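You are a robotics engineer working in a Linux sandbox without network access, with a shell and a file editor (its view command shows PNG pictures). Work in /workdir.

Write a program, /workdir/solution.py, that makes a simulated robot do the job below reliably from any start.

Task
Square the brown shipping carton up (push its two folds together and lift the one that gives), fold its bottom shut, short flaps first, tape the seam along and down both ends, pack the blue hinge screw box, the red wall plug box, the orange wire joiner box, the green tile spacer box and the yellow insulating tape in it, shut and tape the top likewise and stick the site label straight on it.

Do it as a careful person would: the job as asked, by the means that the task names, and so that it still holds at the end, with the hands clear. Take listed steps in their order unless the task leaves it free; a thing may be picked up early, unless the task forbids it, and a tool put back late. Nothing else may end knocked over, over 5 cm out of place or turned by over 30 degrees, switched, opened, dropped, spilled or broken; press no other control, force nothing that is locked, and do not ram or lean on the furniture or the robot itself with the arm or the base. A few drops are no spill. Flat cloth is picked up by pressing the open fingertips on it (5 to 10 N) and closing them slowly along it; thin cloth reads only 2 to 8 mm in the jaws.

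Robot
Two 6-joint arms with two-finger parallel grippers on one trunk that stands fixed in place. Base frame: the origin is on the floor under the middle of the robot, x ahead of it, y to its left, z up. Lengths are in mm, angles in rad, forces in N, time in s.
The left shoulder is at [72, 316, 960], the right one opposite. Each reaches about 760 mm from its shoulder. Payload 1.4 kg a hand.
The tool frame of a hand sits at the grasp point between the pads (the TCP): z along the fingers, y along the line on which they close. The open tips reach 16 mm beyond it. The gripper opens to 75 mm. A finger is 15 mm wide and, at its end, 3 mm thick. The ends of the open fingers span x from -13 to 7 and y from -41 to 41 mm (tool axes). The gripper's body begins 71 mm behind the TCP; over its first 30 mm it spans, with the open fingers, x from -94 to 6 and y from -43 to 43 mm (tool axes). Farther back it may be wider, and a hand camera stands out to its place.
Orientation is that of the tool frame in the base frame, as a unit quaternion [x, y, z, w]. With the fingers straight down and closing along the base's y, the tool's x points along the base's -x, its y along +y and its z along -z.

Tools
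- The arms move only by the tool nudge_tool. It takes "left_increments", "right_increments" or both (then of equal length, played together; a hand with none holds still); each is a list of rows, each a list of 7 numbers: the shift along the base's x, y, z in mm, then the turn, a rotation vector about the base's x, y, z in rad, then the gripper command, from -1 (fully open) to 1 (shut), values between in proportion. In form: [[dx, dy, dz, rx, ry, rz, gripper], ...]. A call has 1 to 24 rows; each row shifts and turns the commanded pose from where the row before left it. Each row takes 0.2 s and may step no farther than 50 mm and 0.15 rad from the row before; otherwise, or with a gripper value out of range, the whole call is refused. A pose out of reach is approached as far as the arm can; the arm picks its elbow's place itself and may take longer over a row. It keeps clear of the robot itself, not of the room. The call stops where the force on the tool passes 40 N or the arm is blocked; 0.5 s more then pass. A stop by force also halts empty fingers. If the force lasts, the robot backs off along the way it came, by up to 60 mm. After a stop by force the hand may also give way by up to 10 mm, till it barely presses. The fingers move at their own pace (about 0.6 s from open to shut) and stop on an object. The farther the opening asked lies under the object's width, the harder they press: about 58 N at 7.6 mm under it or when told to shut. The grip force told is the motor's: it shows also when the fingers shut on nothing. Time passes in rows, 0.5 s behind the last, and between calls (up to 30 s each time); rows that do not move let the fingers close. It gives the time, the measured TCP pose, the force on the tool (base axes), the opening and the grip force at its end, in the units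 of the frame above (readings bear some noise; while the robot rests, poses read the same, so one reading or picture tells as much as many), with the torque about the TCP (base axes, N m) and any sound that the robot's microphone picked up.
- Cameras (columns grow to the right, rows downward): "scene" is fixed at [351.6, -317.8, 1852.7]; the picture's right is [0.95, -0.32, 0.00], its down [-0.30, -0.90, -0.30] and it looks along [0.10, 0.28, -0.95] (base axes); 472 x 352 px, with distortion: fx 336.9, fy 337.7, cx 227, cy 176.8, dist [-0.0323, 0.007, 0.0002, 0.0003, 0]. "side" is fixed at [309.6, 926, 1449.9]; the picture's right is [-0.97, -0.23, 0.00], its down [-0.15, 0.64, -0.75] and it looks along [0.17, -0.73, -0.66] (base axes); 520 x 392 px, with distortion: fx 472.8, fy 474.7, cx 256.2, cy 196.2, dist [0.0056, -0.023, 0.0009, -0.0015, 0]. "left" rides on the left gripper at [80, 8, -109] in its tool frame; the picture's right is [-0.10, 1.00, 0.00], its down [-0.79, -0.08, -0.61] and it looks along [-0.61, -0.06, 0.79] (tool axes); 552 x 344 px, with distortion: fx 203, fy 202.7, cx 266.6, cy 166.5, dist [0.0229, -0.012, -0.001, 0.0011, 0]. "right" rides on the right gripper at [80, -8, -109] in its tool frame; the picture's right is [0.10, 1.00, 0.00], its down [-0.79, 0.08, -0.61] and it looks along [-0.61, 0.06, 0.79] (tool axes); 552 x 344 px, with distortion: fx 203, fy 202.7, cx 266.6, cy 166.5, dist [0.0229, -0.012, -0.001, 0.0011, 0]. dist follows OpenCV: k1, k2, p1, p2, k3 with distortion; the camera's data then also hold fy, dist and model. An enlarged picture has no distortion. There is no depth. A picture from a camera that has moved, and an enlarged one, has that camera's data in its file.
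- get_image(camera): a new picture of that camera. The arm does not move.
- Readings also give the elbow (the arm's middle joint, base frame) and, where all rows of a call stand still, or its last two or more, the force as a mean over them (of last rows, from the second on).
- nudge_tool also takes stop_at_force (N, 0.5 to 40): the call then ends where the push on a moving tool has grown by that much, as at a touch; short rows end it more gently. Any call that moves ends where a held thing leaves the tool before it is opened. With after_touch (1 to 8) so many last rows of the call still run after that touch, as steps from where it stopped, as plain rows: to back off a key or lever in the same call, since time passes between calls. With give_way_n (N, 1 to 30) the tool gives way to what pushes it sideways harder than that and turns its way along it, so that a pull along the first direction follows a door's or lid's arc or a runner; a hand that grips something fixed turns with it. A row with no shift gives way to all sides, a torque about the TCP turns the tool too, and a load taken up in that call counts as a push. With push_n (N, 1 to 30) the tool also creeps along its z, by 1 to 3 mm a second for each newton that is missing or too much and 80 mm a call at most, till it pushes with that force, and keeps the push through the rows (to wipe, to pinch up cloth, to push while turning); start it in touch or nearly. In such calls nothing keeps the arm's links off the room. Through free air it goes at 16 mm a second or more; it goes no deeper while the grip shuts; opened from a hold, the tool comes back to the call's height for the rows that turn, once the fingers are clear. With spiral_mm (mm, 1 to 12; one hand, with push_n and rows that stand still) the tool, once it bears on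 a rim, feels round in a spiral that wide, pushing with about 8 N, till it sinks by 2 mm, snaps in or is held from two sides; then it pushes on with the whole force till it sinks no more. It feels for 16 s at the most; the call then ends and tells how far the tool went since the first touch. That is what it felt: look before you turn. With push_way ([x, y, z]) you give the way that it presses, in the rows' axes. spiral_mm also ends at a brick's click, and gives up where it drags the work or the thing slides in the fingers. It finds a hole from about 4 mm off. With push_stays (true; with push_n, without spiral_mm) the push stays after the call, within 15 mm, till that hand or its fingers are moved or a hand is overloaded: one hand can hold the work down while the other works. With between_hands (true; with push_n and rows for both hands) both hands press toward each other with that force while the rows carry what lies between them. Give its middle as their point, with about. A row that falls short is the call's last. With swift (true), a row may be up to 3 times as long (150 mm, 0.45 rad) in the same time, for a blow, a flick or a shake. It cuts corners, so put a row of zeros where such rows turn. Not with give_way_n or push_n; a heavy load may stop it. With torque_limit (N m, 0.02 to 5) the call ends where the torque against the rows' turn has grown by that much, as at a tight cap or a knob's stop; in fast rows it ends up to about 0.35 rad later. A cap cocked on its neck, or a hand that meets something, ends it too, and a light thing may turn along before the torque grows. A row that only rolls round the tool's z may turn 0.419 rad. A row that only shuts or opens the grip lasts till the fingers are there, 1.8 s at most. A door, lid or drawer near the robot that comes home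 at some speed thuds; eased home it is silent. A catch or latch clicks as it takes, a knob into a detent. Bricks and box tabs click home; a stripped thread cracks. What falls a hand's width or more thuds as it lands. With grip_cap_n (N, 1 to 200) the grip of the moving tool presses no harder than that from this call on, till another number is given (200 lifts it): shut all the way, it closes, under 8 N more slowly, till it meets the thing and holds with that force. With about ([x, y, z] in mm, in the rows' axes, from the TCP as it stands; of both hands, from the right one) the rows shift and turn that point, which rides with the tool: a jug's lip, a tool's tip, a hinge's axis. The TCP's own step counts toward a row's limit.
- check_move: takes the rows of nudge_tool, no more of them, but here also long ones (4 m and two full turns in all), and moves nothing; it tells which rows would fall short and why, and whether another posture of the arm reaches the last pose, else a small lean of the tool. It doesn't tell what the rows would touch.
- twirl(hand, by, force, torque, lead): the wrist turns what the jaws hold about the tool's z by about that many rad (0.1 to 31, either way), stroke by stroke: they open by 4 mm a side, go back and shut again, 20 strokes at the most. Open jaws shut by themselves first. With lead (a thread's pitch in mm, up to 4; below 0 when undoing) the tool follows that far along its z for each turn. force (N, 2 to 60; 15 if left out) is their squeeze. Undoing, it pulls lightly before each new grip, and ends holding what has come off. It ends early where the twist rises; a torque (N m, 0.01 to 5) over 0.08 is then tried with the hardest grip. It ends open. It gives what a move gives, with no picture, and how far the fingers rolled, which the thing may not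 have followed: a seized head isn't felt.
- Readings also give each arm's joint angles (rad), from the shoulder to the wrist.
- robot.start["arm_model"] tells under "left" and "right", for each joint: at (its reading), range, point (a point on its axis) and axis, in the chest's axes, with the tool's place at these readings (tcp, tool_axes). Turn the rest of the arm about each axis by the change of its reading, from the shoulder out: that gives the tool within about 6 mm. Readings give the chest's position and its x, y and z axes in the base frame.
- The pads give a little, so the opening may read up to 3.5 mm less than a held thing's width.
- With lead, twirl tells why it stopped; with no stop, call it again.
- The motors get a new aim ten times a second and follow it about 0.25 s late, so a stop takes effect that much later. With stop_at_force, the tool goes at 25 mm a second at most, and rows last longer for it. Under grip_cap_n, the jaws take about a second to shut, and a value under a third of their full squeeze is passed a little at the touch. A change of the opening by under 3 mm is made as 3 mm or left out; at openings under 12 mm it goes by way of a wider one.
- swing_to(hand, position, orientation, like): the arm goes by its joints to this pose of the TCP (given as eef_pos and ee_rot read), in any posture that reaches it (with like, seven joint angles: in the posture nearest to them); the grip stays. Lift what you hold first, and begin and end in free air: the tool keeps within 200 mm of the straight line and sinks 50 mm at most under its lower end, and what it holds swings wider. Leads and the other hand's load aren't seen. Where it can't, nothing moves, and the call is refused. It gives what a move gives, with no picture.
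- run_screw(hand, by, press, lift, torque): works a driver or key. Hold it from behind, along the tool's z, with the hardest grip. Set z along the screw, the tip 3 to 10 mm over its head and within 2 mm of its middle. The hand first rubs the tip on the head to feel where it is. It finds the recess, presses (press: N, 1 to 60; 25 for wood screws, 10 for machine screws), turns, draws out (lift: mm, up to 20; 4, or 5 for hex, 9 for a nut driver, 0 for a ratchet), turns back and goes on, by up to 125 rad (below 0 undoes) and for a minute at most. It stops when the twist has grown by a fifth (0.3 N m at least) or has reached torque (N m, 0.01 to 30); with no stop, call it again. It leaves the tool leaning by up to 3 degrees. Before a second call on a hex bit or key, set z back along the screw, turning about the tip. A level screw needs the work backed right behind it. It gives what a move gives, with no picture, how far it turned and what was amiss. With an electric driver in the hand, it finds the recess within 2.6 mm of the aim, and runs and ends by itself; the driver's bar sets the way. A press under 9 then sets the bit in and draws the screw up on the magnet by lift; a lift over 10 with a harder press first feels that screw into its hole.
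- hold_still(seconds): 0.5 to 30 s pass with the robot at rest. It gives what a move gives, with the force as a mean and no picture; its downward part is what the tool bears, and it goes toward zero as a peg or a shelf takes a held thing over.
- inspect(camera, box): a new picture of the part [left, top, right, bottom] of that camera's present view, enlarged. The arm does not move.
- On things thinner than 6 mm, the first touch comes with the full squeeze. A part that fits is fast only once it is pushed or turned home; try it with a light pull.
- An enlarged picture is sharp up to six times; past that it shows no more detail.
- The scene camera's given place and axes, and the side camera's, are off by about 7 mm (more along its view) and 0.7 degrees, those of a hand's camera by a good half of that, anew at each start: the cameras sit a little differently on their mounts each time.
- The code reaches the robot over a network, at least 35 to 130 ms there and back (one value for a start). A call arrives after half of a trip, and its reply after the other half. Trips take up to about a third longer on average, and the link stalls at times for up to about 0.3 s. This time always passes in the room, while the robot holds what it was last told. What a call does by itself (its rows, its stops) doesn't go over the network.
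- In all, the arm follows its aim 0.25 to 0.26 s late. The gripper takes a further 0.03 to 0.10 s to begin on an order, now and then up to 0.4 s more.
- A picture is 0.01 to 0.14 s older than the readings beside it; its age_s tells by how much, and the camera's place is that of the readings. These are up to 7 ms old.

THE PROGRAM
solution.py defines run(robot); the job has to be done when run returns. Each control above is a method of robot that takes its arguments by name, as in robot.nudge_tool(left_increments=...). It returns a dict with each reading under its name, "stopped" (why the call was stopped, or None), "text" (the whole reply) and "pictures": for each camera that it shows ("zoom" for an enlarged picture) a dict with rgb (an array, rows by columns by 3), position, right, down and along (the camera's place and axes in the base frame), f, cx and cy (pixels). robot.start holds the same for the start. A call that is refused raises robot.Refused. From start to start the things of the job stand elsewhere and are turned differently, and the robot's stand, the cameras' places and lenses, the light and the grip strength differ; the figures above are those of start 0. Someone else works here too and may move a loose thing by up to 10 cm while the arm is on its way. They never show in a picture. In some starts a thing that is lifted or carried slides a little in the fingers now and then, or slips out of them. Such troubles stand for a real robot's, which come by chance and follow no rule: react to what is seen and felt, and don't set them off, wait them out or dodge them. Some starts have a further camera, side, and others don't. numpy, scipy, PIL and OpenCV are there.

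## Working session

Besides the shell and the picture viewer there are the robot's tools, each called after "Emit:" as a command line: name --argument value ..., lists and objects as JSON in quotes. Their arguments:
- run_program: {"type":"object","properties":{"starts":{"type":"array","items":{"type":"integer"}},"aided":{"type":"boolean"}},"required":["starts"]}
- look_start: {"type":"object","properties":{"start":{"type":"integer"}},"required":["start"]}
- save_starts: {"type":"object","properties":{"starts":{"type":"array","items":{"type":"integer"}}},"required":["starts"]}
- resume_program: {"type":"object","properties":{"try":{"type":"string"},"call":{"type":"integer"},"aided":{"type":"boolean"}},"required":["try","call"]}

Start 0 reads:
time_s: 0.0
left_eef_pos: [239.2, 599.0, 960.0]
left_ee_rot: [-0.001, 1.0, 0.007, -0.003]
left_wrist_force: [-0.6, -0.7, 0.8]
left_torque: [-0.03, 0.02, 0.02]
left_grip_width: 75.0
left_grip_force: 0.1
left_joint angles: [-0.923, 0.386, 0.0, 1.443, 1.306, 1.583, -0.922]
left_elbow: [131.9, 394.8, 1204.9]
right_eef_pos: [272.5, -10.2, 958.1]
right_ee_rot: [-0.002, 1.0, 0.002, 0.0]
right_wrist_force: [-0.1, -0.1, -0.4]
right_torque: [0.0, 0.02, 0.01]
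right_grip_width: 75.0
right_grip_force: 0.1
right_joint angles: [0.845, 0.447, 0.0, 1.361, 1.33, 1.567, 0.841]
right_elbow: [149.1, -200.1, 1198.1]
chest position: [0.2, 0.1, 960.3]
chest axes: [[1.0, 0.0, 0.0], [0.0, 1.0, 0.0], [0.0, 0.0, 1.0]]
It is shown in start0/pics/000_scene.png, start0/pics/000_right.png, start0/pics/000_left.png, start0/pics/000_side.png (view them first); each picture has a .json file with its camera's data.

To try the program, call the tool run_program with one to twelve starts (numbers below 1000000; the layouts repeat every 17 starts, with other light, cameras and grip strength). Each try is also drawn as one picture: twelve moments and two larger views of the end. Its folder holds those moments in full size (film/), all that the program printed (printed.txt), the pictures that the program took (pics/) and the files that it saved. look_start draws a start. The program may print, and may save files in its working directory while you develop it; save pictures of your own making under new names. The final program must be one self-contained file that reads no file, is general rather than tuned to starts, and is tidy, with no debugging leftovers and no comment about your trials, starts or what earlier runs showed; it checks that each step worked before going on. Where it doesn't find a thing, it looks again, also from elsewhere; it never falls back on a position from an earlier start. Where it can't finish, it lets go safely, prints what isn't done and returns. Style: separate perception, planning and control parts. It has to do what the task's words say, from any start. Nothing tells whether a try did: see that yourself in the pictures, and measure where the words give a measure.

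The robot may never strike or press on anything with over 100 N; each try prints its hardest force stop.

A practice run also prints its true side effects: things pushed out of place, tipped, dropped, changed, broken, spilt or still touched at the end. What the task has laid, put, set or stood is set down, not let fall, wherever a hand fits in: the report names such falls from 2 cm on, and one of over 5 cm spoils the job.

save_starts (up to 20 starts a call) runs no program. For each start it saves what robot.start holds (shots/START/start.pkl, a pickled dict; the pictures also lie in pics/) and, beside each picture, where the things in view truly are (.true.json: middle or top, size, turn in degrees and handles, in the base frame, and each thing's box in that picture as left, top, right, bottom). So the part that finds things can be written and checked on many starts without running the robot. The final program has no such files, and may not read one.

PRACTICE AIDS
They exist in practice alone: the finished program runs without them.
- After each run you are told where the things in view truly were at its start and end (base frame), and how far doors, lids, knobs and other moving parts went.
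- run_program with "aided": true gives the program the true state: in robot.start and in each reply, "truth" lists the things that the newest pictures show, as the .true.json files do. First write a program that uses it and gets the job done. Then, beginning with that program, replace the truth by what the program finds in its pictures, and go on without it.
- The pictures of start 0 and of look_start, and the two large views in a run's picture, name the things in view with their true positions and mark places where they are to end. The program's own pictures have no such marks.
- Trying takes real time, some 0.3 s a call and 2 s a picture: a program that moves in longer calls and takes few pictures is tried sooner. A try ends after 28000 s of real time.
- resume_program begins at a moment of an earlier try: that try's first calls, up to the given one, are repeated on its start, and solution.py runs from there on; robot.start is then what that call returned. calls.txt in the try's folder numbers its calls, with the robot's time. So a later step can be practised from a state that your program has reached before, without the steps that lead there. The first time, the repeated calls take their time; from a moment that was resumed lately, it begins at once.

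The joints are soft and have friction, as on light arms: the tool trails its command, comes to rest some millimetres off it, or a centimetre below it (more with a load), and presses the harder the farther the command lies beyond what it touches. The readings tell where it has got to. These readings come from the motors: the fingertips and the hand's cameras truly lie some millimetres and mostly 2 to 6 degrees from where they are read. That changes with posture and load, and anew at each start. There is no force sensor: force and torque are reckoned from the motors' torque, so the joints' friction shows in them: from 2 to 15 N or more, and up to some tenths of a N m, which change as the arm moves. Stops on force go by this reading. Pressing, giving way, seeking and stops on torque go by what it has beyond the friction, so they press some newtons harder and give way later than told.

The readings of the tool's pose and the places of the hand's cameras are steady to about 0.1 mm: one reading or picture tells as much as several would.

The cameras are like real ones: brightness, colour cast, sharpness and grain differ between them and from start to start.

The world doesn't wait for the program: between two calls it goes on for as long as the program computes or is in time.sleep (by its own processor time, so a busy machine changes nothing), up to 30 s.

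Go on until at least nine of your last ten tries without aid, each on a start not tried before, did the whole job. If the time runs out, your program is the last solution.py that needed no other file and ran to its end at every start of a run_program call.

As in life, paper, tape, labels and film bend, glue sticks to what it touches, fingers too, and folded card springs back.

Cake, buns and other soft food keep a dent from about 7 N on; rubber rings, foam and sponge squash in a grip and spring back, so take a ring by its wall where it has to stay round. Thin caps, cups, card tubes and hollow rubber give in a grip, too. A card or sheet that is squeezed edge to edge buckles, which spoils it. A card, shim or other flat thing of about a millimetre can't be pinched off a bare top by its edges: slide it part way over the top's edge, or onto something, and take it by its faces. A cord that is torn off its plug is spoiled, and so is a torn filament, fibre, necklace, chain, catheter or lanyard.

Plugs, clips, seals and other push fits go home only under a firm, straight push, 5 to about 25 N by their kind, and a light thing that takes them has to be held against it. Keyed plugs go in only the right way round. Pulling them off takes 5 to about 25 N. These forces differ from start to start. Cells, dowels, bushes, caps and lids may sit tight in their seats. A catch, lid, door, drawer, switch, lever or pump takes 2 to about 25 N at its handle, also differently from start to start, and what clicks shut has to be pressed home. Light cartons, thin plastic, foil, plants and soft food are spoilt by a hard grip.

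```bash
cd /workdir; ls -laR . | head -50; nproc; free -g; python3 -c "import cv2, numpy, scipy; print(cv2.__version__, numpy.__version__, scipy.__version__)"; for f in start0/pics/*.json; do echo $f; cat $f; echo; done
```

```text
.:
total 16
drwxr-xr-x  4 agent agent 4096 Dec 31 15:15 .
drwxr-xr-x 22 root  root  4096 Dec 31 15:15 ..
drwxr-xr-x  2 agent agent 4096 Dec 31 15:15 pics
drwxr-xr-x  3 agent agent 4096 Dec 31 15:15 start0

./pics:
total 8
drwxr-xr-x 2 agent agent 4096 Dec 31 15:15 .
drwxr-xr-x 4 agent agent 4096 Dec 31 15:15 ..

./start0:
total 12
drwxr-xr-x 3 agent agent 4096 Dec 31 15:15 .
drwxr-xr-x 4 agent agent 4096 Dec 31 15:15 ..
drwxr-xr-x 2 agent agent 4096 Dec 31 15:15 pics

./start0/pics:
total 1116
drwxr-xr-x 2 agent agent   4096 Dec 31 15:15 .
drwxr-xr-x 3 agent agent   4096 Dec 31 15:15 ..
-rw-r--r-- 1 agent agent    272 Jan  1  1970 000_left.json
-rw-r--r-- 1 agent agent 246185 Jan  1  1970 000_left.png
-rw-r--r-- 1 agent agent    272 Jan  1  1970 000_right.json
-rw-r--r-- 1 agent agent 290283 Jan  1  1970 000_right.png
-rw-r--r-- 1 agent agent    274 Jan  1  1970 000_scene.json
-rw-r--r-- 1 agent agent 264504 Jan  1  1970 000_scene.png
-rw-r--r-- 1 agent agent    275 Jan  1  1970 000_side.json
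-rw-r--r-- 1 agent agent 307721 Jan  1  1970 000_side.png
2
               total        used        free      shared  buff/cache   available
Mem:               3           0           3           0           0           3
Swap:              0           0           0
4.12.0 2.3.5 1.16.1
start0/pics/000_left.json
{"position": [159.5, 605.1, 1069.9], "right": [0.0945, 0.9955, 0.0132], "down": [0.7908, -0.083, 0.6065], "along": [0.6048, -0.0469, -0.795], "f": 203.0, "cx": 266.6, "cy": 166.5, "fy": 202.7, "dist": [0.0229, -0.012, -0.001, 0.0011, 0], "model": "radial", "age_s": 0.089}
start0/pics/000_right.json
{"position": [192.9, -17.8, 1067.3], "right": [-0.1024, 0.9947, 0.004], "down": [0.7871, 0.0785, 0.6119], "along": [0.6083, 0.0658, -0.7909], "f": 203.0, "cx": 266.6, "cy": 166.5, "fy": 202.7, "dist": [0.0229, -0.012, -0.001, 0.0011, 0], "model": "radial", "age_s": 0.104}
start0/pics/000_scene.json
{"position": [351.6, -317.8, 1852.7], "right": [0.9484, -0.3171, 0.0], "down": [-0.3024, -0.9046, -0.3004], "along": [0.0953, 0.2849, -0.9538], "f": 336.9, "cx": 227.0, "cy": 176.8, "fy": 337.7, "dist": [-0.0323, 0.007, 0.0002, 0.0003, 0], "model": "radial", "age_s": 0.074}
start0/pics/000_side.json
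{"position": [309.6, 926.0, 1449.9], "right": [-0.9734, -0.2291, 0.0], "down": [-0.1503, 0.6386, -0.7547], "along": [0.1729, -0.7346, -0.6561], "f": 472.8, "cx": 256.2, "cy": 196.2, "fy": 474.7, "dist": [0.0056, -0.023, 0.0009, -0.0015, 0], "model": "radial", "age_s": 0.077}
```

View /workdir/start0/pics/000_scene.png

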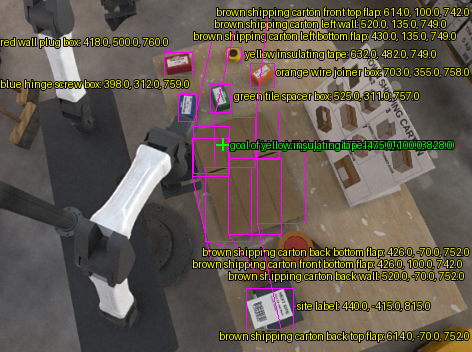

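View /workdir/start0/pics/000_side.png

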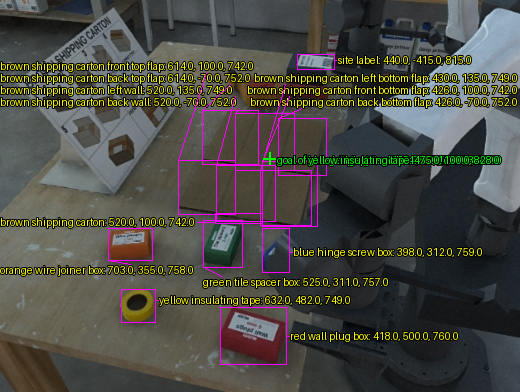

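View /workdir/start0/pics/000_left.png

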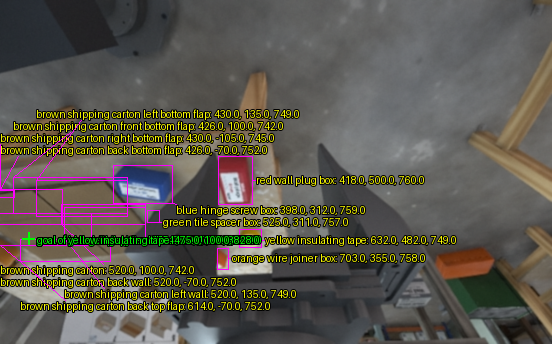

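View /workdir/start0/pics/000_right.png

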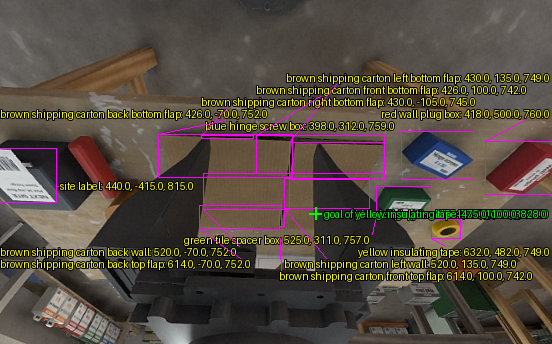

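Emit:
save_starts --starts '[0,1,2,3,4,5,6,7,8,9,10,11,12,13,14,15,16]'

```text
shots/0: start.pkl, pics/000_scene.true.json, pics/000_right.true.json, pics/000_left.true.json, pics/000_side.true.json
shots/1: start.pkl, pics/000_scene.true.json, pics/000_right.true.json, pics/000_left.true.json, pics/000_side.true.json
shots/2: start.pkl, pics/000_scene.true.json, pics/000_right.true.json, pics/000_left.true.json, pics/000_side.true.json
shots/3: start.pkl, pics/000_scene.true.json, pics/000_right.true.json, pics/000_left.true.json, pics/000_side.true.json
shots/4: start.pkl, pics/000_scene.true.json, pics/000_right.true.json, pics/000_left.true.json, pics/000_side.true.json
shots/5: start.pkl, pics/000_scene.true.json, pics/000_right.true.json, pics/000_left.true.json, pics/000_side.true.json
shots/6: start.pkl, pics/000_scene.true.json, pics/000_right.true.json, pics/000_left.true.json, pics/000_side.true.json
shots/7: start.pkl, pics/000_scene.true.json, pics/000_right.true.json, pics/000_left.true.json, pics/000_side.true.json
shots/8: start.pkl, pics/000_scene.true.json, pics/000_right.true.json, pics/000_left.true.json, pics/000_side.true.json
shots/9: start.pkl, pics/000_scene.true.json, pics/000_right.true.json, pics/000_left.true.json, pics/000_side.true.json
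shots/10: start.pkl, pics/000_scene.true.json, pics/000_right.true.json, pics/000_left.true.json, pics/000_side.true.json
shots/11: start.pkl, pics/000_scene.true.json, pics/000_right.true.json, pics/000_left.true.json, pics/000_side.true.json
shots/12: start.pkl, pics/000_scene.true.json, pics/000_right.true.json, pics/000_left.true.json, pics/000_side.true.json
shots/13: start.pkl, pics/000_scene.true.json, pics/000_right.true.json, pics/000_left.true.json, pics/000_side.true.json
shots/14: start.pkl, pics/000_scene.true.json, pics/000_right.true.json, pics/000_left.true.json, pics/000_side.true.json
shots/15: start.pkl, pics/000_scene.true.json, pics/000_right.true.json, pics/000_left.true.json, pics/000_side.true.json
shots/16: start.pkl, pics/000_scene.true.json, pics/000_right.true.json, pics/000_left.true.json, pics/000_side.true.json
```

```bash
cd /workdir; ls shots/0 shots/0/pics; python3 - <<'E'
import json,pickle
for c in ['scene','side']:
    d=json.load(open(f'shots/0/pics/000_{c}.true.json'))
    print(type(d))
    if isinstance(d,dict):
        for k,v in d.items(): 
            if isinstance(v,list):
                for x in v: print(k,x)
            else: print(k,v)
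    else:
        for x in d: print(x)
s=pickle.load(open('shots/0/start.pkl','rb'))
for k,v in s.items():
    if k=='pictures':
        for c,p in v.items(): print(c,{a:(b if a!='rgb' else b.shape) for a,b in p.items()})
    else: print(k,v)
E
```

```text
shots/0:
pics
start.pkl

shots/0/pics:
000_left.json
000_left.png
000_left.true.json
000_right.json
000_right.png
000_right.true.json
000_scene.json
000_scene.png
000_scene.true.json
000_side.json
000_side.png
000_side.true.json
<class 'dict'>
time_s 0.0
things {'name': 'brown shipping carton', 'centre': [520.0, 100.0, 742.0], 'size': [240.0, 101.0, 4.0], 'yaw': -90.0, 'tilt': 0, 'foot_top_z': [740.0, 743.0]}
things {'name': 'blue hinge screw box', 'centre': [398.0, 312.0, 759.0], 'size': [90.0, 52.0, 38.0], 'yaw': 68.0, 'tilt': 0, 'foot_top_z': [740.0, 778.0], 'box': [178, 94, 196, 121]}
things {'name': 'brown shipping carton inside', 'top': [475.0, 100.0, 828.0], 'size': [228.0, 158.0], 'yaw': -90.0}
things {'name': 'red wall plug box', 'centre': [418.0, 500.0, 760.0], 'size': [95.0, 55.0, 40.0], 'yaw': -6.0, 'tilt': 0, 'foot_top_z': [740.0, 780.0], 'box': [164, 52, 192, 75]}
things {'name': 'orange wire joiner box', 'centre': [703.0, 355.0, 758.0], 'size': [75.0, 48.0, 36.0], 'yaw': -160.0, 'tilt': 0, 'foot_top_z': [740.0, 776.0], 'box': [250, 63, 274, 87]}
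things {'name': 'green tile spacer box', 'centre': [525.0, 311.0, 757.0], 'size': [85.0, 54.0, 34.0], 'yaw': -90.0, 'tilt': 0, 'foot_top_z': [740.0, 774.0], 'box': [210, 84, 230, 112]}
things {'name': 'yellow insulating tape', 'centre': [632.0, 482.0, 749.0], 'size': [56.0, 56.0, 19.0], 'yaw': -110.0, 'tilt': 0, 'foot_top_z': [740.0, 759.0], 'box': [226, 47, 241, 63]}
things {'name': 'site label', 'centre': [440.0, -415.0, 815.0], 'size': [76.0, 114.0, 0.0], 'yaw': -90.0, 'tilt': 0, 'foot_top_z': [814.0, 816.0], 'box': [246, 288, 293, 329]}
things {'name': 'brown shipping carton back bottom flap', 'centre': [426.0, -70.0, 752.0], 'handles': [[391.0, -109.0, 752.0]], 'moves': 'turns', 'axis': [0.0, -1.0, 0.0], 'pivot': [469.0, -70.0, 752.0], 'now': 0.0, 'shut_open': [90.0, 0.0], 'box': [205, 167, 251, 241]}
things {'name': 'brown shipping carton right bottom flap', 'centre': [430.0, -105.0, 745.0], 'handles': [[395.0, -78.0, 744.0]], 'moves': 'turns', 'axis': [0.0, 1.0, -0.03], 'pivot': [473.0, -105.0, 745.0], 'now': -0.0, 'shut_open': [90.0, 0.0]}
things {'name': 'brown shipping carton front bottom flap', 'centre': [426.0, 100.0, 742.0], 'handles': [[391.0, 139.0, 742.0]], 'moves': 'turns', 'axis': [0.0, 1.0, 0.0], 'pivot': [469.0, 100.0, 742.0], 'now': 0.0, 'shut_open': [90.0, 0.0], 'box': [192, 138, 228, 176]}
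things {'name': 'brown shipping carton left bottom flap', 'centre': [430.0, 135.0, 749.0], 'handles': [[395.0, 108.0, 750.0]], 'moves': 'turns', 'axis': [0.0, -1.0, 0.03], 'pivot': [473.0, 135.0, 749.0], 'now': 0.0, 'shut_open': [90.0, 0.0], 'box': [193, 126, 229, 173]}
things {'name': 'brown shipping carton back wall', 'centre': [520.0, -70.0, 752.0], 'moves': 'turns', 'axis': [-1.0, 0.0, 0.0], 'pivot': [520.0, -190.0, 750.0], 'now': 178.0, 'shut_open': [90.0, 0.0], 'box': [228, 158, 281, 234]}
things {'name': 'brown shipping carton left wall', 'centre': [520.0, 135.0, 749.0], 'moves': 'turns', 'axis': [-1.0, 0.0, 0.0], 'pivot': [520.0, 50.0, 750.0], 'now': 2.0, 'shut_open': [90.0, 0.0], 'box': [214, 117, 255, 167]}
things {'name': 'brown shipping carton back top flap', 'centre': [614.0, -70.0, 752.0], 'handles': [[649.0, -70.0, 752.0]], 'moves': 'turns', 'axis': [0.0, 1.0, 0.0], 'pivot': [571.0, -70.0, 752.0], 'now': 0.0, 'shut_open': [90.0, 0.0], 'box': [257, 151, 305, 223]}
things {'name': 'brown shipping carton front top flap', 'centre': [614.0, 100.0, 742.0], 'handles': [[649.0, 100.0, 742.0]], 'moves': 'turns', 'axis': [0.0, -1.0, 0.0], 'pivot': [571.0, 100.0, 742.0], 'now': 0.0, 'shut_open': [90.0, 0.0], 'box': [256, 111, 279, 159]}
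<class 'dict'>
time_s 0.0
things {'name': 'brown shipping carton', 'centre': [520.0, 100.0, 742.0], 'size': [240.0, 101.0, 4.0], 'yaw': -90.0, 'tilt': 0, 'foot_top_z': [740.0, 743.0], 'box': [215, 213, 262, 223]}
things {'name': 'blue hinge screw box', 'centre': [398.0, 312.0, 759.0], 'size': [90.0, 52.0, 38.0], 'yaw': 68.0, 'tilt': 0, 'foot_top_z': [740.0, 778.0], 'box': [262, 228, 289, 272]}
things {'name': 'brown shipping carton inside', 'top': [475.0, 100.0, 828.0], 'size': [228.0, 158.0], 'yaw': -90.0}
things {'name': 'red wall plug box', 'centre': [418.0, 500.0, 760.0], 'size': [95.0, 55.0, 40.0], 'yaw': -6.0, 'tilt': 0, 'foot_top_z': [740.0, 780.0], 'box': [220, 307, 286, 364]}
things {'name': 'orange wire joiner box', 'centre': [703.0, 355.0, 758.0], 'size': [75.0, 48.0, 36.0], 'yaw': -160.0, 'tilt': 0, 'foot_top_z': [740.0, 776.0], 'box': [108, 228, 152, 260]}
things {'name': 'green tile spacer box', 'centre': [525.0, 311.0, 757.0], 'size': [85.0, 54.0, 34.0], 'yaw': -90.0, 'tilt': 0, 'foot_top_z': [740.0, 774.0], 'box': [203, 220, 242, 267]}
things {'name': 'yellow insulating tape', 'centre': [632.0, 482.0, 749.0], 'size': [56.0, 56.0, 19.0], 'yaw': -110.0, 'tilt': 0, 'foot_top_z': [740.0, 759.0], 'box': [121, 289, 155, 322]}
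things {'name': 'site label', 'centre': [440.0, -415.0, 815.0], 'size': [76.0, 114.0, 0.0], 'yaw': -90.0, 'tilt': 0, 'foot_top_z': [814.0, 816.0], 'box': [297, 54, 334, 69]}
things {'name': 'brown shipping carton back bottom flap', 'centre': [426.0, -70.0, 752.0], 'handles': [[391.0, -109.0, 752.0]], 'moves': 'turns', 'axis': [0.0, -1.0, 0.0], 'pivot': [469.0, -70.0, 752.0], 'now': 0.0, 'shut_open': [90.0, 0.0], 'box': [278, 118, 326, 175]}
things {'name': 'brown shipping carton right bottom flap', 'centre': [430.0, -105.0, 745.0], 'handles': [[395.0, -78.0, 744.0]], 'moves': 'turns', 'axis': [0.0, 1.0, -0.03], 'pivot': [473.0, -105.0, 745.0], 'now': -0.0, 'shut_open': [90.0, 0.0]}
things {'name': 'brown shipping carton front bottom flap', 'centre': [426.0, 100.0, 742.0], 'handles': [[391.0, 139.0, 742.0]], 'moves': 'turns', 'axis': [0.0, 1.0, 0.0], 'pivot': [469.0, 100.0, 742.0], 'now': 0.0, 'shut_open': [90.0, 0.0], 'box': [262, 161, 317, 226]}
things {'name': 'brown shipping carton left bottom flap', 'centre': [430.0, 135.0, 749.0], 'handles': [[395.0, 108.0, 750.0]], 'moves': 'turns', 'axis': [0.0, -1.0, 0.03], 'pivot': [473.0, 135.0, 749.0], 'now': 0.0, 'shut_open': [90.0, 0.0], 'box': [260, 170, 311, 225]}
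things {'name': 'brown shipping carton back wall', 'centre': [520.0, -70.0, 752.0], 'moves': 'turns', 'axis': [-1.0, 0.0, 0.0], 'pivot': [520.0, -190.0, 750.0], 'now': 178.0, 'shut_open': [90.0, 0.0], 'box': [235, 113, 294, 170]}
things {'name': 'brown shipping carton left wall', 'centre': [520.0, 135.0, 749.0], 'moves': 'turns', 'axis': [-1.0, 0.0, 0.0], 'pivot': [520.0, 50.0, 750.0], 'now': 2.0, 'shut_open': [90.0, 0.0], 'box': [216, 165, 275, 221]}
things {'name': 'brown shipping carton back top flap', 'centre': [614.0, -70.0, 752.0], 'handles': [[649.0, -70.0, 752.0]], 'moves': 'turns', 'axis': [0.0, 1.0, 0.0], 'pivot': [571.0, -70.0, 752.0], 'now': 0.0, 'shut_open': [90.0, 0.0], 'box': [202, 110, 258, 164]}
things {'name': 'brown shipping carton front top flap', 'centre': [614.0, 100.0, 742.0], 'handles': [[649.0, 100.0, 742.0]], 'moves': 'turns', 'axis': [0.0, -1.0, 0.0], 'pivot': [571.0, 100.0, 742.0], 'now': 0.0, 'shut_open': [90.0, 0.0], 'box': [178, 160, 235, 214]}
stopped None
text time_s: 0.0
left_eef_pos: [239.2, 599.0, 960.0]
left_ee_rot: [-0.001, 1.0, 0.007, -0.003]
left_wrist_force: [-0.6, -0.7, 0.8]
left_torque: [-0.03, 0.02, 0.02]
left_grip_width: 75.0
left_grip_force: 0.1
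left_joint angles: [-0.923, 0.386, 0.0, 1.443, 1.306, 1.583, -0.922]
left_elbow: [131.9, 394.8, 1204.9]
right_eef_pos: [272.5, -10.2, 958.1]
right_ee_rot: [-0.002, 1.0, 0.002, 0.0]
right_wrist_force: [-0.1, -0.1, -0.4]
right_torque: [0.0, 0.02, 0.01]
right_grip_width: 75.0
right_grip_force: 0.1
right_joint angles: [0.845, 0.447, 0.0, 1.361, 1.33, 1.567, 0.841]
right_elbow: [149.1, -200.1, 1198.1]
chest position: [0.2, 0.1, 960.3]
chest axes: [[1.0, 0.0, 0.0], [0.0, 1.0, 0.0], [0.0, 0.0, 1.0]]
time_s 0.0
left_eef_pos [239.2, 599.0, 960.0]
left_ee_rot [-0.001, 1.0, 0.007, -0.003]
left_wrist_force [-0.6, -0.7, 0.8]
left_torque [-0.03, 0.02, 0.02]
left_grip_width 75.0
left_grip_force 0.1
left_joint angles [-0.923, 0.386, 0.0, 1.443, 1.306, 1.583, -0.922]
left_elbow [131.9, 394.8, 1204.9]
right_eef_pos [272.5, -10.2, 958.1]
right_ee_rot [-0.002, 1.0, 0.002, 0.0]
right_wrist_force [-0.1, -0.1, -0.4]
right_torque [0.0, 0.02, 0.01]
right_grip_width 75.0
right_grip_force 0.1
right_joint angles [0.845, 0.447, 0.0, 1.361, 1.33, 1.567, 0.841]
right_elbow [149.1, -200.1, 1198.1]
chest position [0.2, 0.1, 960.3]
chest axes [[1.0, 0.0, 0.0], [0.0, 1.0, 0.0], [0.0, 0.0, 1.0]]
scene {'position': array([ 351.6, -317.8, 1852.7]), 'right': array([ 0.9484, -0.3171,  0.    ]), 'down': array([-0.3024, -0.9046, -0.3004]), 'along': array([ 0.0953,  0.2849, -0.9538]), 'f': 336.9, 'cx': 227.0, 'cy': 176.8, 'fy': 337.7, 'dist': array([-0.0323,  0.007 ,  0.0002,  0.0003,  0.    ]), 'model': 'radial', 'age_s': 0.074, 'rgb': (352, 472, 3)}
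right {'position': array([ 192.9,  -17.8, 1067.3]), 'right': array([-0.1024,  0.9947,  0.004 ]), 'down': array([0.7871, 0.0785, 0.6119]), 'along': array([ 0.6083,  0.0658, -0.7909]), 'f': 203.0, 'cx': 266.6, 'cy': 166.5, 'fy': 202.7, 'dist': array([ 0.0229, -0.012 , -0.001 ,  0.0011,  0.    ]), 'model': 'radial', 'age_s': 0.104, 'rgb': (344, 552, 3)}
left {'position': array([ 159.5,  605.1, 1069.9]), 'right': array([0.0945, 0.9955, 0.0132]), 'down': array([ 0.7908, -0.083 ,  0.6065]), 'along': array([ 0.6048, -0.0469, -0.795 ]), 'f': 203.0, 'cx': 266.6, 'cy': 166.5, 'fy': 202.7, 'dist': array([ 0.0229, -0.012 , -0.001 ,  0.0011,  0.    ]), 'model': 'radial', 'age_s': 0.089, 'rgb': (344, 552, 3)}
side {'position': array([ 309.6,  926. , 1449.9]), 'right': array([-0.9734, -0.2291,  0.    ]), 'down': array([-0.1503,  0.6386, -0.7547]), 'along': array([ 0.1729, -0.7346, -0.6561]), 'f': 472.8, 'cx': 256.2, 'cy': 196.2, 'fy': 474.7, 'dist': array([ 0.0056, -0.023 ,  0.0009, -0.0015,  0.    ]), 'model': 'radial', 'age_s': 0.077, 'rgb': (392, 520, 3)}
arm_model {'left': {'at': [-0.92363, 0.38537, 0.0, 1.44391, 1.30498, 1.58336, -0.92153], 'range': [[-2.58309, 3.01942], [-1.53589, 2.05949], [0.0, 0.0], [0.03491, 3.05433], [-1.53589, 1.53589], [0.03491, 3.10669], [-2.05949, 2.05949]], 'point': [[60.0, 300.0, -40.9], [72.1, 315.9, 0.0], [72.1, 315.9, 0.0], [131.9, 395.1, 244.6], [284.0, 596.3, 240.0], [308.1, 628.3, 166.3], [284.1, 597.2, 130.7]], 'axis': [[0.0, 0.0, -1.0], [-0.7978, 0.6029, 0.0], [0.0, 0.0, 0.0], [-0.7978, 0.6029, 0.0], [-0.7978, 0.6029, 0.0], [0.6029, 0.7978, 0.0072], [0.0058, -0.0133, 0.9999]], 'slides': [False, False, False, False, False, False, False], 'tcp': [239.3, 598.9, 0.0], 'tool_axes': [[-1.0, -0.0022, 0.0058], [-0.0021, 0.9999, 0.0133], [-0.0058, 0.0133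, -0.9999]]}, 'right': {'at': [0.84526, 0.44715, 0.0, 1.36205, 1.33029, 1.56783, 0.84125], 'range': [[-2.58309, 3.01942], [-1.53589, 2.05949], [0.0, 0.0], [0.03491, 3.05433], [-1.53589, 1.53589], [0.03491, 3.10669], [-2.05949, 2.05949]], 'point': [[60.0, -300.0, -40.9], [73.3, -285.0, 0.0], [73.3, -285.0, 0.0], [149.0, -199.6, 238.0], [316.4, -10.9, 238.5], [342.7, 18.7, 164.6], [316.5, -10.7, 129.2]], 'axis': [[0.0, 0.0, 1.0], [-0.7481, 0.6636, 0.0], [0.0, 0.0, 0.0], [-0.7481, 0.6636, 0.0], [-0.7481, 0.6636, 0.0], [-0.6636, -0.7481, -0.0022], [-0.0008, 0.0036, -1.0]], 'slides': [False, False, False, False, False, False, False], 'tcp': [272.4, -10.4, -1.8], 'tool_axes': [[-1.0, -0.004, 0.0008], [-0.004, 1.0, 0.0036], [-0.0008, 0.0036, -1.0]]}}
```

```bash
cd /workdir; mkdir -p v; python3 - <<'E'
import pickle,cv2,numpy as np,json
for cam in ['scene']:
    ims=[]
    for s in range(17):
        d=pickle.load(open(f'shots/{s}/start.pkl','rb'))
        print(s,list(d['pictures']),d['pictures']['scene']['position'],d['pictures']['scene']['along'],d['pictures']['scene']['rgb'].shape,d['pictures']['scene']['f'],d['left_eef_pos'],d['right_eef_pos'],d['chest position'])
        im=cv2.resize(d['pictures'][cam]['rgb'][...,::-1],(472,352))
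        cv2.putText(im,str(s),(5,20),0,0.7,(0,255,255),2)
        ims.append(im)
    ims+= [ims[0]*0]*(20-len(ims))
    cv2.imwrite('v/all_scene.png',np.vstack([np.hstack(ims[i*4:i*4+4]) for i in range(5)]))
d=pickle.load(open(f'shots/0/start.pkl','rb'))
for c in d['pictures']:
    cv2.imwrite(f'v/s0_{c}.png',cv2.resize(d['pictures'][c]['rgb'][...,::-1],None,fx=3,fy=3,interpolation=cv2.INTER_CUBIC))
for s in range(17):
    T={}
    for c in ['scene','side','left','right']:
        try:
            for t in json.load(open(f'shots/{s}/pics/000_{c}.true.json'))['things']: T[t['name']]=t
        except Exception as e: pass
    print(s)
    for n,t in T.items():
        if 'size' in t: print('   ',n,t.get('centre',t.get('top')),t['size'],t['yaw'],t.get('foot_top_z'))
E
```

```text
0 ['scene', 'right', 'left', 'side'] [ 351.6 -317.8 1852.7] [ 0.0953  0.2849 -0.9538] (352, 472, 3) 336.9 [239.2, 599.0, 960.0] [272.5, -10.2, 958.1] [0.2, 0.1, 960.3]
1 ['scene', 'right', 'left', 'side'] [ 100.2  290.9 2188.5] [ 0.1919 -0.1665 -0.9672] (352, 472, 3) 399.4 [323.4, 227.2, 957.7] [271.0, -40.2, 958.5] [0.2, -0.1, 959.8]
2 ['scene', 'right', 'left', 'side'] [ 521.2  -83.6 1857.8] [-0.1311  0.0347 -0.9908] (352, 472, 3) 383.1 [321.1, 231.9, 958.6] [260.1, -83.0, 1010.6] [0.1, 0.2, 959.9]
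3 ['scene', 'right', 'left', 'side'] [  35.  -515.8 2170.3] [ 0.3352  0.2834 -0.8985] (352, 472, 3) 465.4 [338.5, 204.1, 958.3] [276.5, -439.7, 997.9] [0.0, 0.0, 960.0]
4 ['scene', 'right', 'left', 'side'] [ 119.   183.5 1899.8] [ 0.2434 -0.1199 -0.9625] (352, 472, 3) 424.6 [231.6, 606.4, 959.7] [305.5, -382.1, 955.8] [-0.1, -0.0, 960.0]
5 ['scene', 'right', 'left', 'side'] [ 138.8  190.  1892.6] [ 0.1496 -0.1464 -0.9778] (352, 472, 3) 311.8 [284.2, 568.2, 959.1] [315.7, -106.1, 958.2] [0.0, 0.0, 960.2]
6 ['scene', 'right', 'left', 'side'] [ 238.6  193.6 1899. ] [ 0.1451 -0.1688 -0.9749] (352, 472, 3) 391.7 [216.8, 504.9, 1017.6] [265.1, -65.6, 978.2] [0.1, 0.1, 960.0]
7 ['scene', 'right', 'left', 'side'] [ 127.9 -482.4 2171.2] [ 0.1975  0.2746 -0.941 ] (352, 472, 3) 430.5 [357.6, 247.7, 958.8] [289.5, -416.8, 956.1] [0.1, -0.2, 960.0]
8 ['scene', 'right', 'left', 'side'] [ 126.1 -104.6 2221.9] [ 0.2587  0.032  -0.9654] (352, 472, 3) 465.4 [339.4, 200.8, 958.5] [313.8, -112.8, 958.5] [0.1, -0.0, 960.1]
9 ['scene', 'right', 'left', 'side'] [ 591.2  199.2 1892. ] [-0.0903 -0.1593 -0.9831] (352, 472, 3) 326.0 [305.4, 251.1, 1017.1] [267.6, -55.7, 958.1] [-0.1, -0.2, 959.9]
10 ['scene', 'right', 'left', 'side'] [  10.6    5.2 2201.1] [ 0.2888 -0.0291 -0.9569] (352, 472, 3) 465.4 [320.3, 231.0, 1005.1] [323.6, -79.7, 958.3] [-0.1, -0.1, 960.0]
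11 ['scene', 'right', 'left', 'side'] [  48.4 -423.3 2187.3] [ 0.2128  0.2344 -0.9486] (352, 472, 3) 465.4 [284.4, 174.4, 1015.5] [281.7, -430.0, 992.0] [0.1, -0.1, 960.2]
12 ['scene', 'right', 'left', 'side'] [ 296.6  111.3 1888. ] [ 0.1498  0.0167 -0.9886] (352, 472, 3) 332.2 [346.2, 348.9, 958.1] [271.7, -12.0, 958.1] [-0.1, 0.1, 960.0]
13 ['scene', 'right', 'left', 'side'] [ -38.7  -90.5 1813. ] [ 0.4506  0.0151 -0.8926] (352, 472, 3) 412.9 [362.8, 264.4, 958.0] [262.8, -70.3, 1013.6] [-0.0, 0.1, 960.1]
14 ['scene', 'right', 'left', 'side'] [ 581.5  -42.3 2215.1] [-0.0961 -0.0341 -0.9948] (352, 472, 3) 465.4 [278.4, 183.0, 1014.9] [310.3, -121.1, 958.9] [0.0, 0.1, 960.1]
15 ['scene', 'right', 'left', 'side'] [ 184.4 -303.2 1875.4] [ 0.1442  0.1918 -0.9708] (352, 472, 3) 367.4 [309.0, 245.7, 996.0] [285.5, -425.8, 956.7] [0.1, -0.1, 959.9]
16 ['scene', 'right', 'left', 'side'] [ 281.2  143.1 1922.9] [ 0.146  -0.0999 -0.9842] (352, 472, 3) 325.6 [272.4, 581.6, 958.9] [320.9, -88.6, 958.2] [0.1, 0.1, 960.0]
0
    brown shipping carton [520.0, 100.0, 742.0] [240.0, 101.0, 4.0] -90.0 [740.0, 743.0]
    blue hinge screw box [398.0, 312.0, 759.0] [90.0, 52.0, 38.0] 68.0 [740.0, 778.0]
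    brown shipping carton inside [475.0, 100.0, 828.0] [228.0, 158.0] -90.0 None
    red wall plug box [418.0, 500.0, 760.0] [95.0, 55.0, 40.0] -6.0 [740.0, 780.0]
    orange wire joiner box [703.0, 355.0, 758.0] [75.0, 48.0, 36.0] -160.0 [740.0, 776.0]
    green tile spacer box [525.0, 311.0, 757.0] [85.0, 54.0, 34.0] -90.0 [740.0, 774.0]
    yellow insulating tape [632.0, 482.0, 749.0] [56.0, 56.0, 19.0] -110.0 [740.0, 759.0]
    site label [440.0, -415.0, 815.0] [76.0, 114.0, 0.0] -90.0 [814.0, 816.0]
1
    brown shipping carton [470.0, 50.0, 742.0] [240.0, 101.0, 4.0] -90.0 [740.0, 743.0]
    blue hinge screw box [350.0, 421.0, 759.0] [90.0, 52.0, 38.0] -91.0 [740.0, 778.0]
    brown shipping carton inside [425.0, 50.0, 828.0] [228.0, 158.0] -90.0 None
    red wall plug box [390.0, 245.0, 760.0] [95.0, 55.0, 40.0] -2.0 [740.0, 780.0]
    orange wire joiner box [492.0, 441.0, 758.0] [75.0, 48.0, 36.0] -33.0 [740.0, 776.0]
    green tile spacer box [606.0, 247.0, 757.0] [85.0, 54.0, 34.0] 48.0 [740.0, 774.0]
    yellow insulating tape [635.0, 362.0, 749.0] [56.0, 56.0, 19.0] -11.0 [740.0, 759.0]
    site label [390.0, -465.0, 815.0] [76.0, 114.0, 0.0] -90.0 [814.0, 816.0]
2
    brown shipping carton [465.0, 7.0, 742.0] [240.0, 101.0, 4.0] -100.0 [740.0, 743.0]
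    blue hinge screw box [430.0, 344.0, 759.0] [90.0, 52.0, 38.0] 139.0 [740.0, 778.0]
    brown shipping carton inside [421.0, 15.0, 828.0] [228.0, 158.0] -100.0 None
    red wall plug box [298.0, 207.0, 760.0] [95.0, 55.0, 40.0] 111.0 [740.0, 780.0]
    orange wire joiner box [410.0, 226.0, 758.0] [75.0, 48.0, 36.0] 11.0 [740.0, 776.0]
    green tile spacer box [541.0, 203.0, 757.0] [85.0, 54.0, 34.0] -175.0 [740.0, 774.0]
    yellow insulating tape [597.0, 291.0, 749.0] [56.0, 56.0, 19.0] 1.0 [740.0, 759.0]
    site label [363.0, -529.0, 815.0] [76.0, 114.0, 0.0] -84.0 [814.0, 816.0]
3
    brown shipping carton [405.0, -25.0, 742.0] [240.0, 101.0, 4.0] -73.0 [740.0, 743.0]
    blue hinge screw box [632.0, 261.0, 759.0] [90.0, 52.0, 38.0] 175.0 [740.0, 778.0]
    brown shipping carton inside [362.0, -38.0, 828.0] [228.0, 158.0] -73.0 None
    red wall plug box [317.0, 290.0, 760.0] [95.0, 55.0, 40.0] 79.0 [740.0, 780.0]
    orange wire joiner box [415.0, 285.0, 758.0] [75.0, 48.0, 36.0] -32.0 [740.0, 776.0]
    green tile spacer box [428.0, 180.0, 757.0] [85.0, 54.0, 34.0] 72.0 [740.0, 774.0]
    yellow insulating tape [676.0, 352.0, 749.0] [56.0, 56.0, 19.0] 29.0 [740.0, 759.0]
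    site label [512.0, -556.0, 815.0] [76.0, 114.0, 0.0] -129.0 [814.0, 816.0]
    red tape gun [530.0, -385.0, 769.0] [307.0, 125.0, 58.0] 10.0 [740.0, 798.0]
4
    brown shipping carton [499.0, 107.0, 742.0] [240.0, 101.0, 4.0] -83.0 [740.0, 743.0]
    blue hinge screw box [369.0, 294.0, 759.0] [90.0, 52.0, 38.0] 110.0 [740.0, 778.0]
    brown shipping carton inside [455.0, 101.0, 828.0] [228.0, 158.0] -83.0 None
    red wall plug box [479.0, 466.0, 760.0] [95.0, 55.0, 40.0] 114.0 [740.0, 780.0]
    orange wire joiner box [537.0, 361.0, 758.0] [75.0, 48.0, 36.0] -15.0 [740.0, 776.0]
    green tile spacer box [357.0, 452.0, 757.0] [85.0, 54.0, 34.0] -69.0 [740.0, 774.0]
    yellow insulating tape [637.0, 421.0, 749.0] [56.0, 56.0, 19.0] -110.0 [740.0, 759.0]
    site label [426.0, -443.0, 815.0] [76.0, 114.0, 0.0] -72.0 [814.0, 816.0]
    label feeder [451.0, -435.0, 777.0] [120.0, 118.0, 75.0] -72.0 [740.0, 815.0]
    red tape gun [564.0, -235.0, 769.0] [307.0, 125.0, 58.0] -2.0 [740.0, 798.0]
5
    brown shipping carton [370.0, 0.0, 742.0] [240.0, 101.0, 4.0] -90.0 [740.0, 743.0]
    blue hinge screw box [293.0, 357.0, 759.0] [90.0, 52.0, 38.0] 36.0 [740.0, 778.0]
    brown shipping carton inside [325.0, 0.0, 828.0] [228.0, 158.0] -90.0 None
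    red wall plug box [255.0, 186.0, 760.0] [95.0, 55.0, 40.0] 117.0 [740.0, 780.0]
    orange wire joiner box [459.0, 380.0, 758.0] [75.0, 48.0, 36.0] -22.0 [740.0, 776.0]
    green tile spacer box [366.0, 179.0, 757.0] [85.0, 54.0, 34.0] -135.0 [740.0, 774.0]
    yellow insulating tape [540.0, 229.0, 749.0] [56.0, 56.0, 19.0] -3.0 [740.0, 759.0]
    site label [290.0, -515.0, 815.0] [76.0, 114.0, 0.0] -90.0 [814.0, 816.0]
6
    brown shipping carton [381.0, 43.0, 742.0] [240.0, 101.0, 4.0] -83.0 [740.0, 743.0]
    blue hinge screw box [375.0, 400.0, 759.0] [90.0, 52.0, 38.0] -103.0 [740.0, 778.0]
    brown shipping carton inside [337.0, 38.0, 828.0] [228.0, 158.0] -83.0 None
    red wall plug box [339.0, 281.0, 760.0] [95.0, 55.0, 40.0] -111.0 [740.0, 780.0]
    orange wire joiner box [573.0, 176.0, 758.0] [75.0, 48.0, 36.0] 96.0 [740.0, 776.0]
    green tile spacer box [454.0, 230.0, 757.0] [85.0, 54.0, 34.0] 12.0 [740.0, 774.0]
    yellow insulating tape [524.0, 382.0, 749.0] [56.0, 56.0, 19.0] 116.0 [740.0, 759.0]
    site label [334.0, -505.0, 815.0] [76.0, 114.0, 0.0] -113.0 [814.0, 816.0]
7
    brown shipping carton [463.0, 18.0, 742.0] [240.0, 101.0, 4.0] -107.0 [740.0, 743.0]
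    blue hinge screw box [353.0, 405.0, 759.0] [90.0, 52.0, 38.0] 166.0 [740.0, 778.0]
    brown shipping carton inside [421.0, 31.0, 828.0] [228.0, 158.0] -107.0 None
    red wall plug box [424.0, 232.0, 760.0] [95.0, 55.0, 40.0] -176.0 [740.0, 780.0]
    orange wire joiner box [457.0, 330.0, 758.0] [75.0, 48.0, 36.0] 107.0 [740.0, 776.0]
    green tile spacer box [617.0, 207.0, 757.0] [85.0, 54.0, 34.0] -137.0 [740.0, 774.0]
    yellow insulating tape [557.0, 375.0, 749.0] [56.0, 56.0, 19.0] -154.0 [740.0, 759.0]
    site label [349.0, -523.0, 815.0] [76.0, 114.0, 0.0] -104.0 [814.0, 816.0]
    label feeder [374.0, -529.0, 777.0] [120.0, 118.0, 75.0] -104.0 [740.0, 815.0]
    red tape gun [496.0, -359.0, 769.0] [307.0, 125.0, 58.0] -5.0 [740.0, 798.0]
8
    brown shipping carton [470.0, 0.0, 742.0] [240.0, 101.0, 4.0] -90.0 [740.0, 743.0]
    blue hinge screw box [334.0, 324.0, 759.0] [90.0, 52.0, 38.0] 128.0 [740.0, 778.0]
    brown shipping carton inside [425.0, 0.0, 828.0] [228.0, 158.0] -90.0 None
    red wall plug box [338.0, 191.0, 760.0] [95.0, 55.0, 40.0] 36.0 [740.0, 780.0]
    orange wire joiner box [647.0, 234.0, 758.0] [75.0, 48.0, 36.0] 154.0 [740.0, 776.0]
    green tile spacer box [455.0, 246.0, 757.0] [85.0, 54.0, 34.0] -9.0 [740.0, 774.0]
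    yellow insulating tape [480.0, 332.0, 749.0] [56.0, 56.0, 19.0] 23.0 [740.0, 759.0]
    site label [390.0, -515.0, 815.0] [76.0, 114.0, 0.0] -90.0 [814.0, 816.0]
9
    brown shipping carton [437.0, 26.0, 742.0] [240.0, 101.0, 4.0] -83.0 [740.0, 743.0]
    blue hinge screw box [430.0, 354.0, 759.0] [90.0, 52.0, 38.0] 91.0 [740.0, 778.0]
    brown shipping carton inside [393.0, 20.0, 828.0] [228.0, 158.0] -83.0 None
    red wall plug box [337.0, 292.0, 760.0] [95.0, 55.0, 40.0] -115.0 [740.0, 780.0]
    orange wire joiner box [633.0, 298.0, 758.0] [75.0, 48.0, 36.0] 80.0 [740.0, 776.0]
    green tile spacer box [538.0, 265.0, 757.0] [85.0, 54.0, 34.0] 119.0 [740.0, 774.0]
    yellow insulating tape [641.0, 445.0, 749.0] [56.0, 56.0, 19.0] 59.0 [740.0, 759.0]
    site label [450.0, -507.0, 815.0] [76.0, 114.0, 0.0] -78.0 [814.0, 816.0]
10
    brown shipping carton [435.0, -18.0, 742.0] [240.0, 101.0, 4.0] -99.0 [740.0, 743.0]
    blue hinge screw box [531.0, 406.0, 759.0] [90.0, 52.0, 38.0] 177.0 [740.0, 778.0]
    brown shipping carton inside [391.0, -11.0, 828.0] [228.0, 158.0] -99.0 None
    red wall plug box [316.0, 202.0, 760.0] [95.0, 55.0, 40.0] -4.0 [740.0, 780.0]
    orange wire joiner box [426.0, 370.0, 758.0] [75.0, 48.0, 36.0] 85.0 [740.0, 776.0]
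    green tile spacer box [559.0, 228.0, 757.0] [85.0, 54.0, 34.0] 108.0 [740.0, 774.0]
    yellow insulating tape [271.0, 311.0, 749.0] [56.0, 56.0, 19.0] -108.0 [740.0, 759.0]
    site label [373.0, -533.0, 815.0] [76.0, 114.0, 0.0] -115.0 [814.0, 816.0]
11
    brown shipping carton [420.0, 0.0, 742.0] [240.0, 101.0, 4.0] -90.0 [740.0, 743.0]
    blue hinge screw box [291.0, 390.0, 759.0] [90.0, 52.0, 38.0] -43.0 [740.0, 778.0]
    brown shipping carton inside [375.0, 0.0, 828.0] [228.0, 158.0] -90.0 None
    red wall plug box [340.0, 195.0, 760.0] [95.0, 55.0, 40.0] -2.0 [740.0, 780.0]
    orange wire joiner box [301.0, 267.0, 758.0] [75.0, 48.0, 36.0] -178.0 [740.0, 776.0]
    green tile spacer box [478.0, 179.0, 757.0] [85.0, 54.0, 34.0] -174.0 [740.0, 774.0]
    yellow insulating tape [590.0, 227.0, 749.0] [56.0, 56.0, 19.0] 121.0 [740.0, 759.0]
    site label [340.0, -515.0, 815.0] [76.0, 114.0, 0.0] -90.0 [814.0, 816.0]
    label feeder [366.0, -515.0, 777.0] [120.0, 118.0, 75.0] -90.0 [740.0, 815.0]
    red tape gun [444.0, -391.0, 769.0] [307.0, 125.0, 58.0] 2.0 [740.0, 798.0]
12
    brown shipping carton [377.0, 121.0, 742.0] [240.0, 101.0, 4.0] -75.0 [740.0, 743.0]
    blue hinge screw box [359.0, 471.0, 759.0] [90.0, 52.0, 38.0] 131.0 [740.0, 778.0]
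    brown shipping carton inside [334.0, 110.0, 828.0] [228.0, 158.0] -75.0 None
    red wall plug box [513.0, 355.0, 760.0] [95.0, 55.0, 40.0] -79.0 [740.0, 780.0]
    orange wire joiner box [508.0, 530.0, 758.0] [75.0, 48.0, 36.0] 128.0 [740.0, 776.0]
    green tile spacer box [638.0, 459.0, 757.0] [85.0, 54.0, 34.0] -112.0 [740.0, 774.0]
    yellow insulating tape [354.0, 373.0, 749.0] [56.0, 56.0, 19.0] 176.0 [740.0, 759.0]
    site label [490.0, -396.0, 815.0] [76.0, 114.0, 0.0] -81.0 [814.0, 816.0]
13
    brown shipping carton [370.0, 0.0, 742.0] [240.0, 101.0, 4.0] -90.0 [740.0, 743.0]
    blue hinge screw box [246.0, 322.0, 759.0] [90.0, 52.0, 38.0] -175.0 [740.0, 778.0]
    brown shipping carton inside [325.0, 0.0, 828.0] [228.0, 158.0] -90.0 None
    red wall plug box [274.0, 216.0, 760.0] [95.0, 55.0, 40.0] -159.0 [740.0, 780.0]
    orange wire joiner box [346.0, 375.0, 758.0] [75.0, 48.0, 36.0] 93.0 [740.0, 776.0]
    green tile spacer box [393.0, 260.0, 757.0] [85.0, 54.0, 34.0] -102.0 [740.0, 774.0]
    yellow insulating tape [517.0, 308.0, 749.0] [56.0, 56.0, 19.0] -164.0 [740.0, 759.0]
    site label [290.0, -515.0, 815.0] [76.0, 114.0, 0.0] -90.0 [814.0, 816.0]
14
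    brown shipping carton [393.0, -15.0, 742.0] [240.0, 101.0, 4.0] -82.0 [740.0, 743.0]
    blue hinge screw box [431.0, 293.0, 759.0] [90.0, 52.0, 38.0] 123.0 [740.0, 778.0]
    brown shipping carton inside [349.0, -21.0, 828.0] [228.0, 158.0] -82.0 None
    red wall plug box [434.0, 170.0, 760.0] [95.0, 55.0, 40.0] -9.0 [740.0, 780.0]
    orange wire joiner box [330.0, 293.0, 758.0] [75.0, 48.0, 36.0] 76.0 [740.0, 776.0]
    green tile spacer box [567.0, 261.0, 757.0] [85.0, 54.0, 34.0] -98.0 [740.0, 774.0]
    yellow insulating tape [699.0, 267.0, 749.0] [56.0, 56.0, 19.0] 84.0 [740.0, 759.0]
    site label [353.0, -528.0, 815.0] [76.0, 114.0, 0.0] -120.0 [814.0, 816.0]
15
    brown shipping carton [404.0, -20.0, 742.0] [240.0, 101.0, 4.0] -103.0 [740.0, 743.0]
    blue hinge screw box [299.0, 359.0, 759.0] [90.0, 52.0, 38.0] 53.0 [740.0, 778.0]
    brown shipping carton inside [361.0, -10.0, 828.0] [228.0, 158.0] -103.0 None
    red wall plug box [407.0, 364.0, 760.0] [95.0, 55.0, 40.0] -74.0 [740.0, 780.0]
    orange wire joiner box [536.0, 200.0, 758.0] [75.0, 48.0, 36.0] 97.0 [740.0, 776.0]
    green tile spacer box [339.0, 230.0, 757.0] [85.0, 54.0, 34.0] 58.0 [740.0, 774.0]
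    yellow insulating tape [555.0, 367.0, 749.0] [56.0, 56.0, 19.0] -28.0 [740.0, 759.0]
    site label [403.0, -553.0, 815.0] [76.0, 114.0, 0.0] -109.0 [814.0, 816.0]
    label feeder [428.0, -561.0, 777.0] [120.0, 118.0, 75.0] -109.0 [740.0, 815.0]
    red tape gun [523.0, -356.0, 769.0] [307.0, 125.0, 58.0] 0.0 [740.0, 798.0]
16
    brown shipping carton [520.0, 50.0, 742.0] [240.0, 101.0, 4.0] -90.0 [740.0, 743.0]
    blue hinge screw box [462.0, 410.0, 759.0] [90.0, 52.0, 38.0] 132.0 [740.0, 778.0]
    brown shipping carton inside [475.0, 50.0, 828.0] [228.0, 158.0] -90.0 None
    red wall plug box [440.0, 245.0, 760.0] [95.0, 55.0, 40.0] -2.0 [740.0, 780.0]
    orange wire joiner box [567.0, 318.0, 758.0] [75.0, 48.0, 36.0] 176.0 [740.0, 776.0]
    green tile spacer box [672.0, 232.0, 757.0] [85.0, 54.0, 34.0] 41.0 [740.0, 774.0]
    yellow insulating tape [634.0, 423.0, 749.0] [56.0, 56.0, 19.0] -103.0 [740.0, 759.0]
    site label [440.0, -465.0, 815.0] [76.0, 114.0, 0.0] -90.0 [814.0, 816.0]
```

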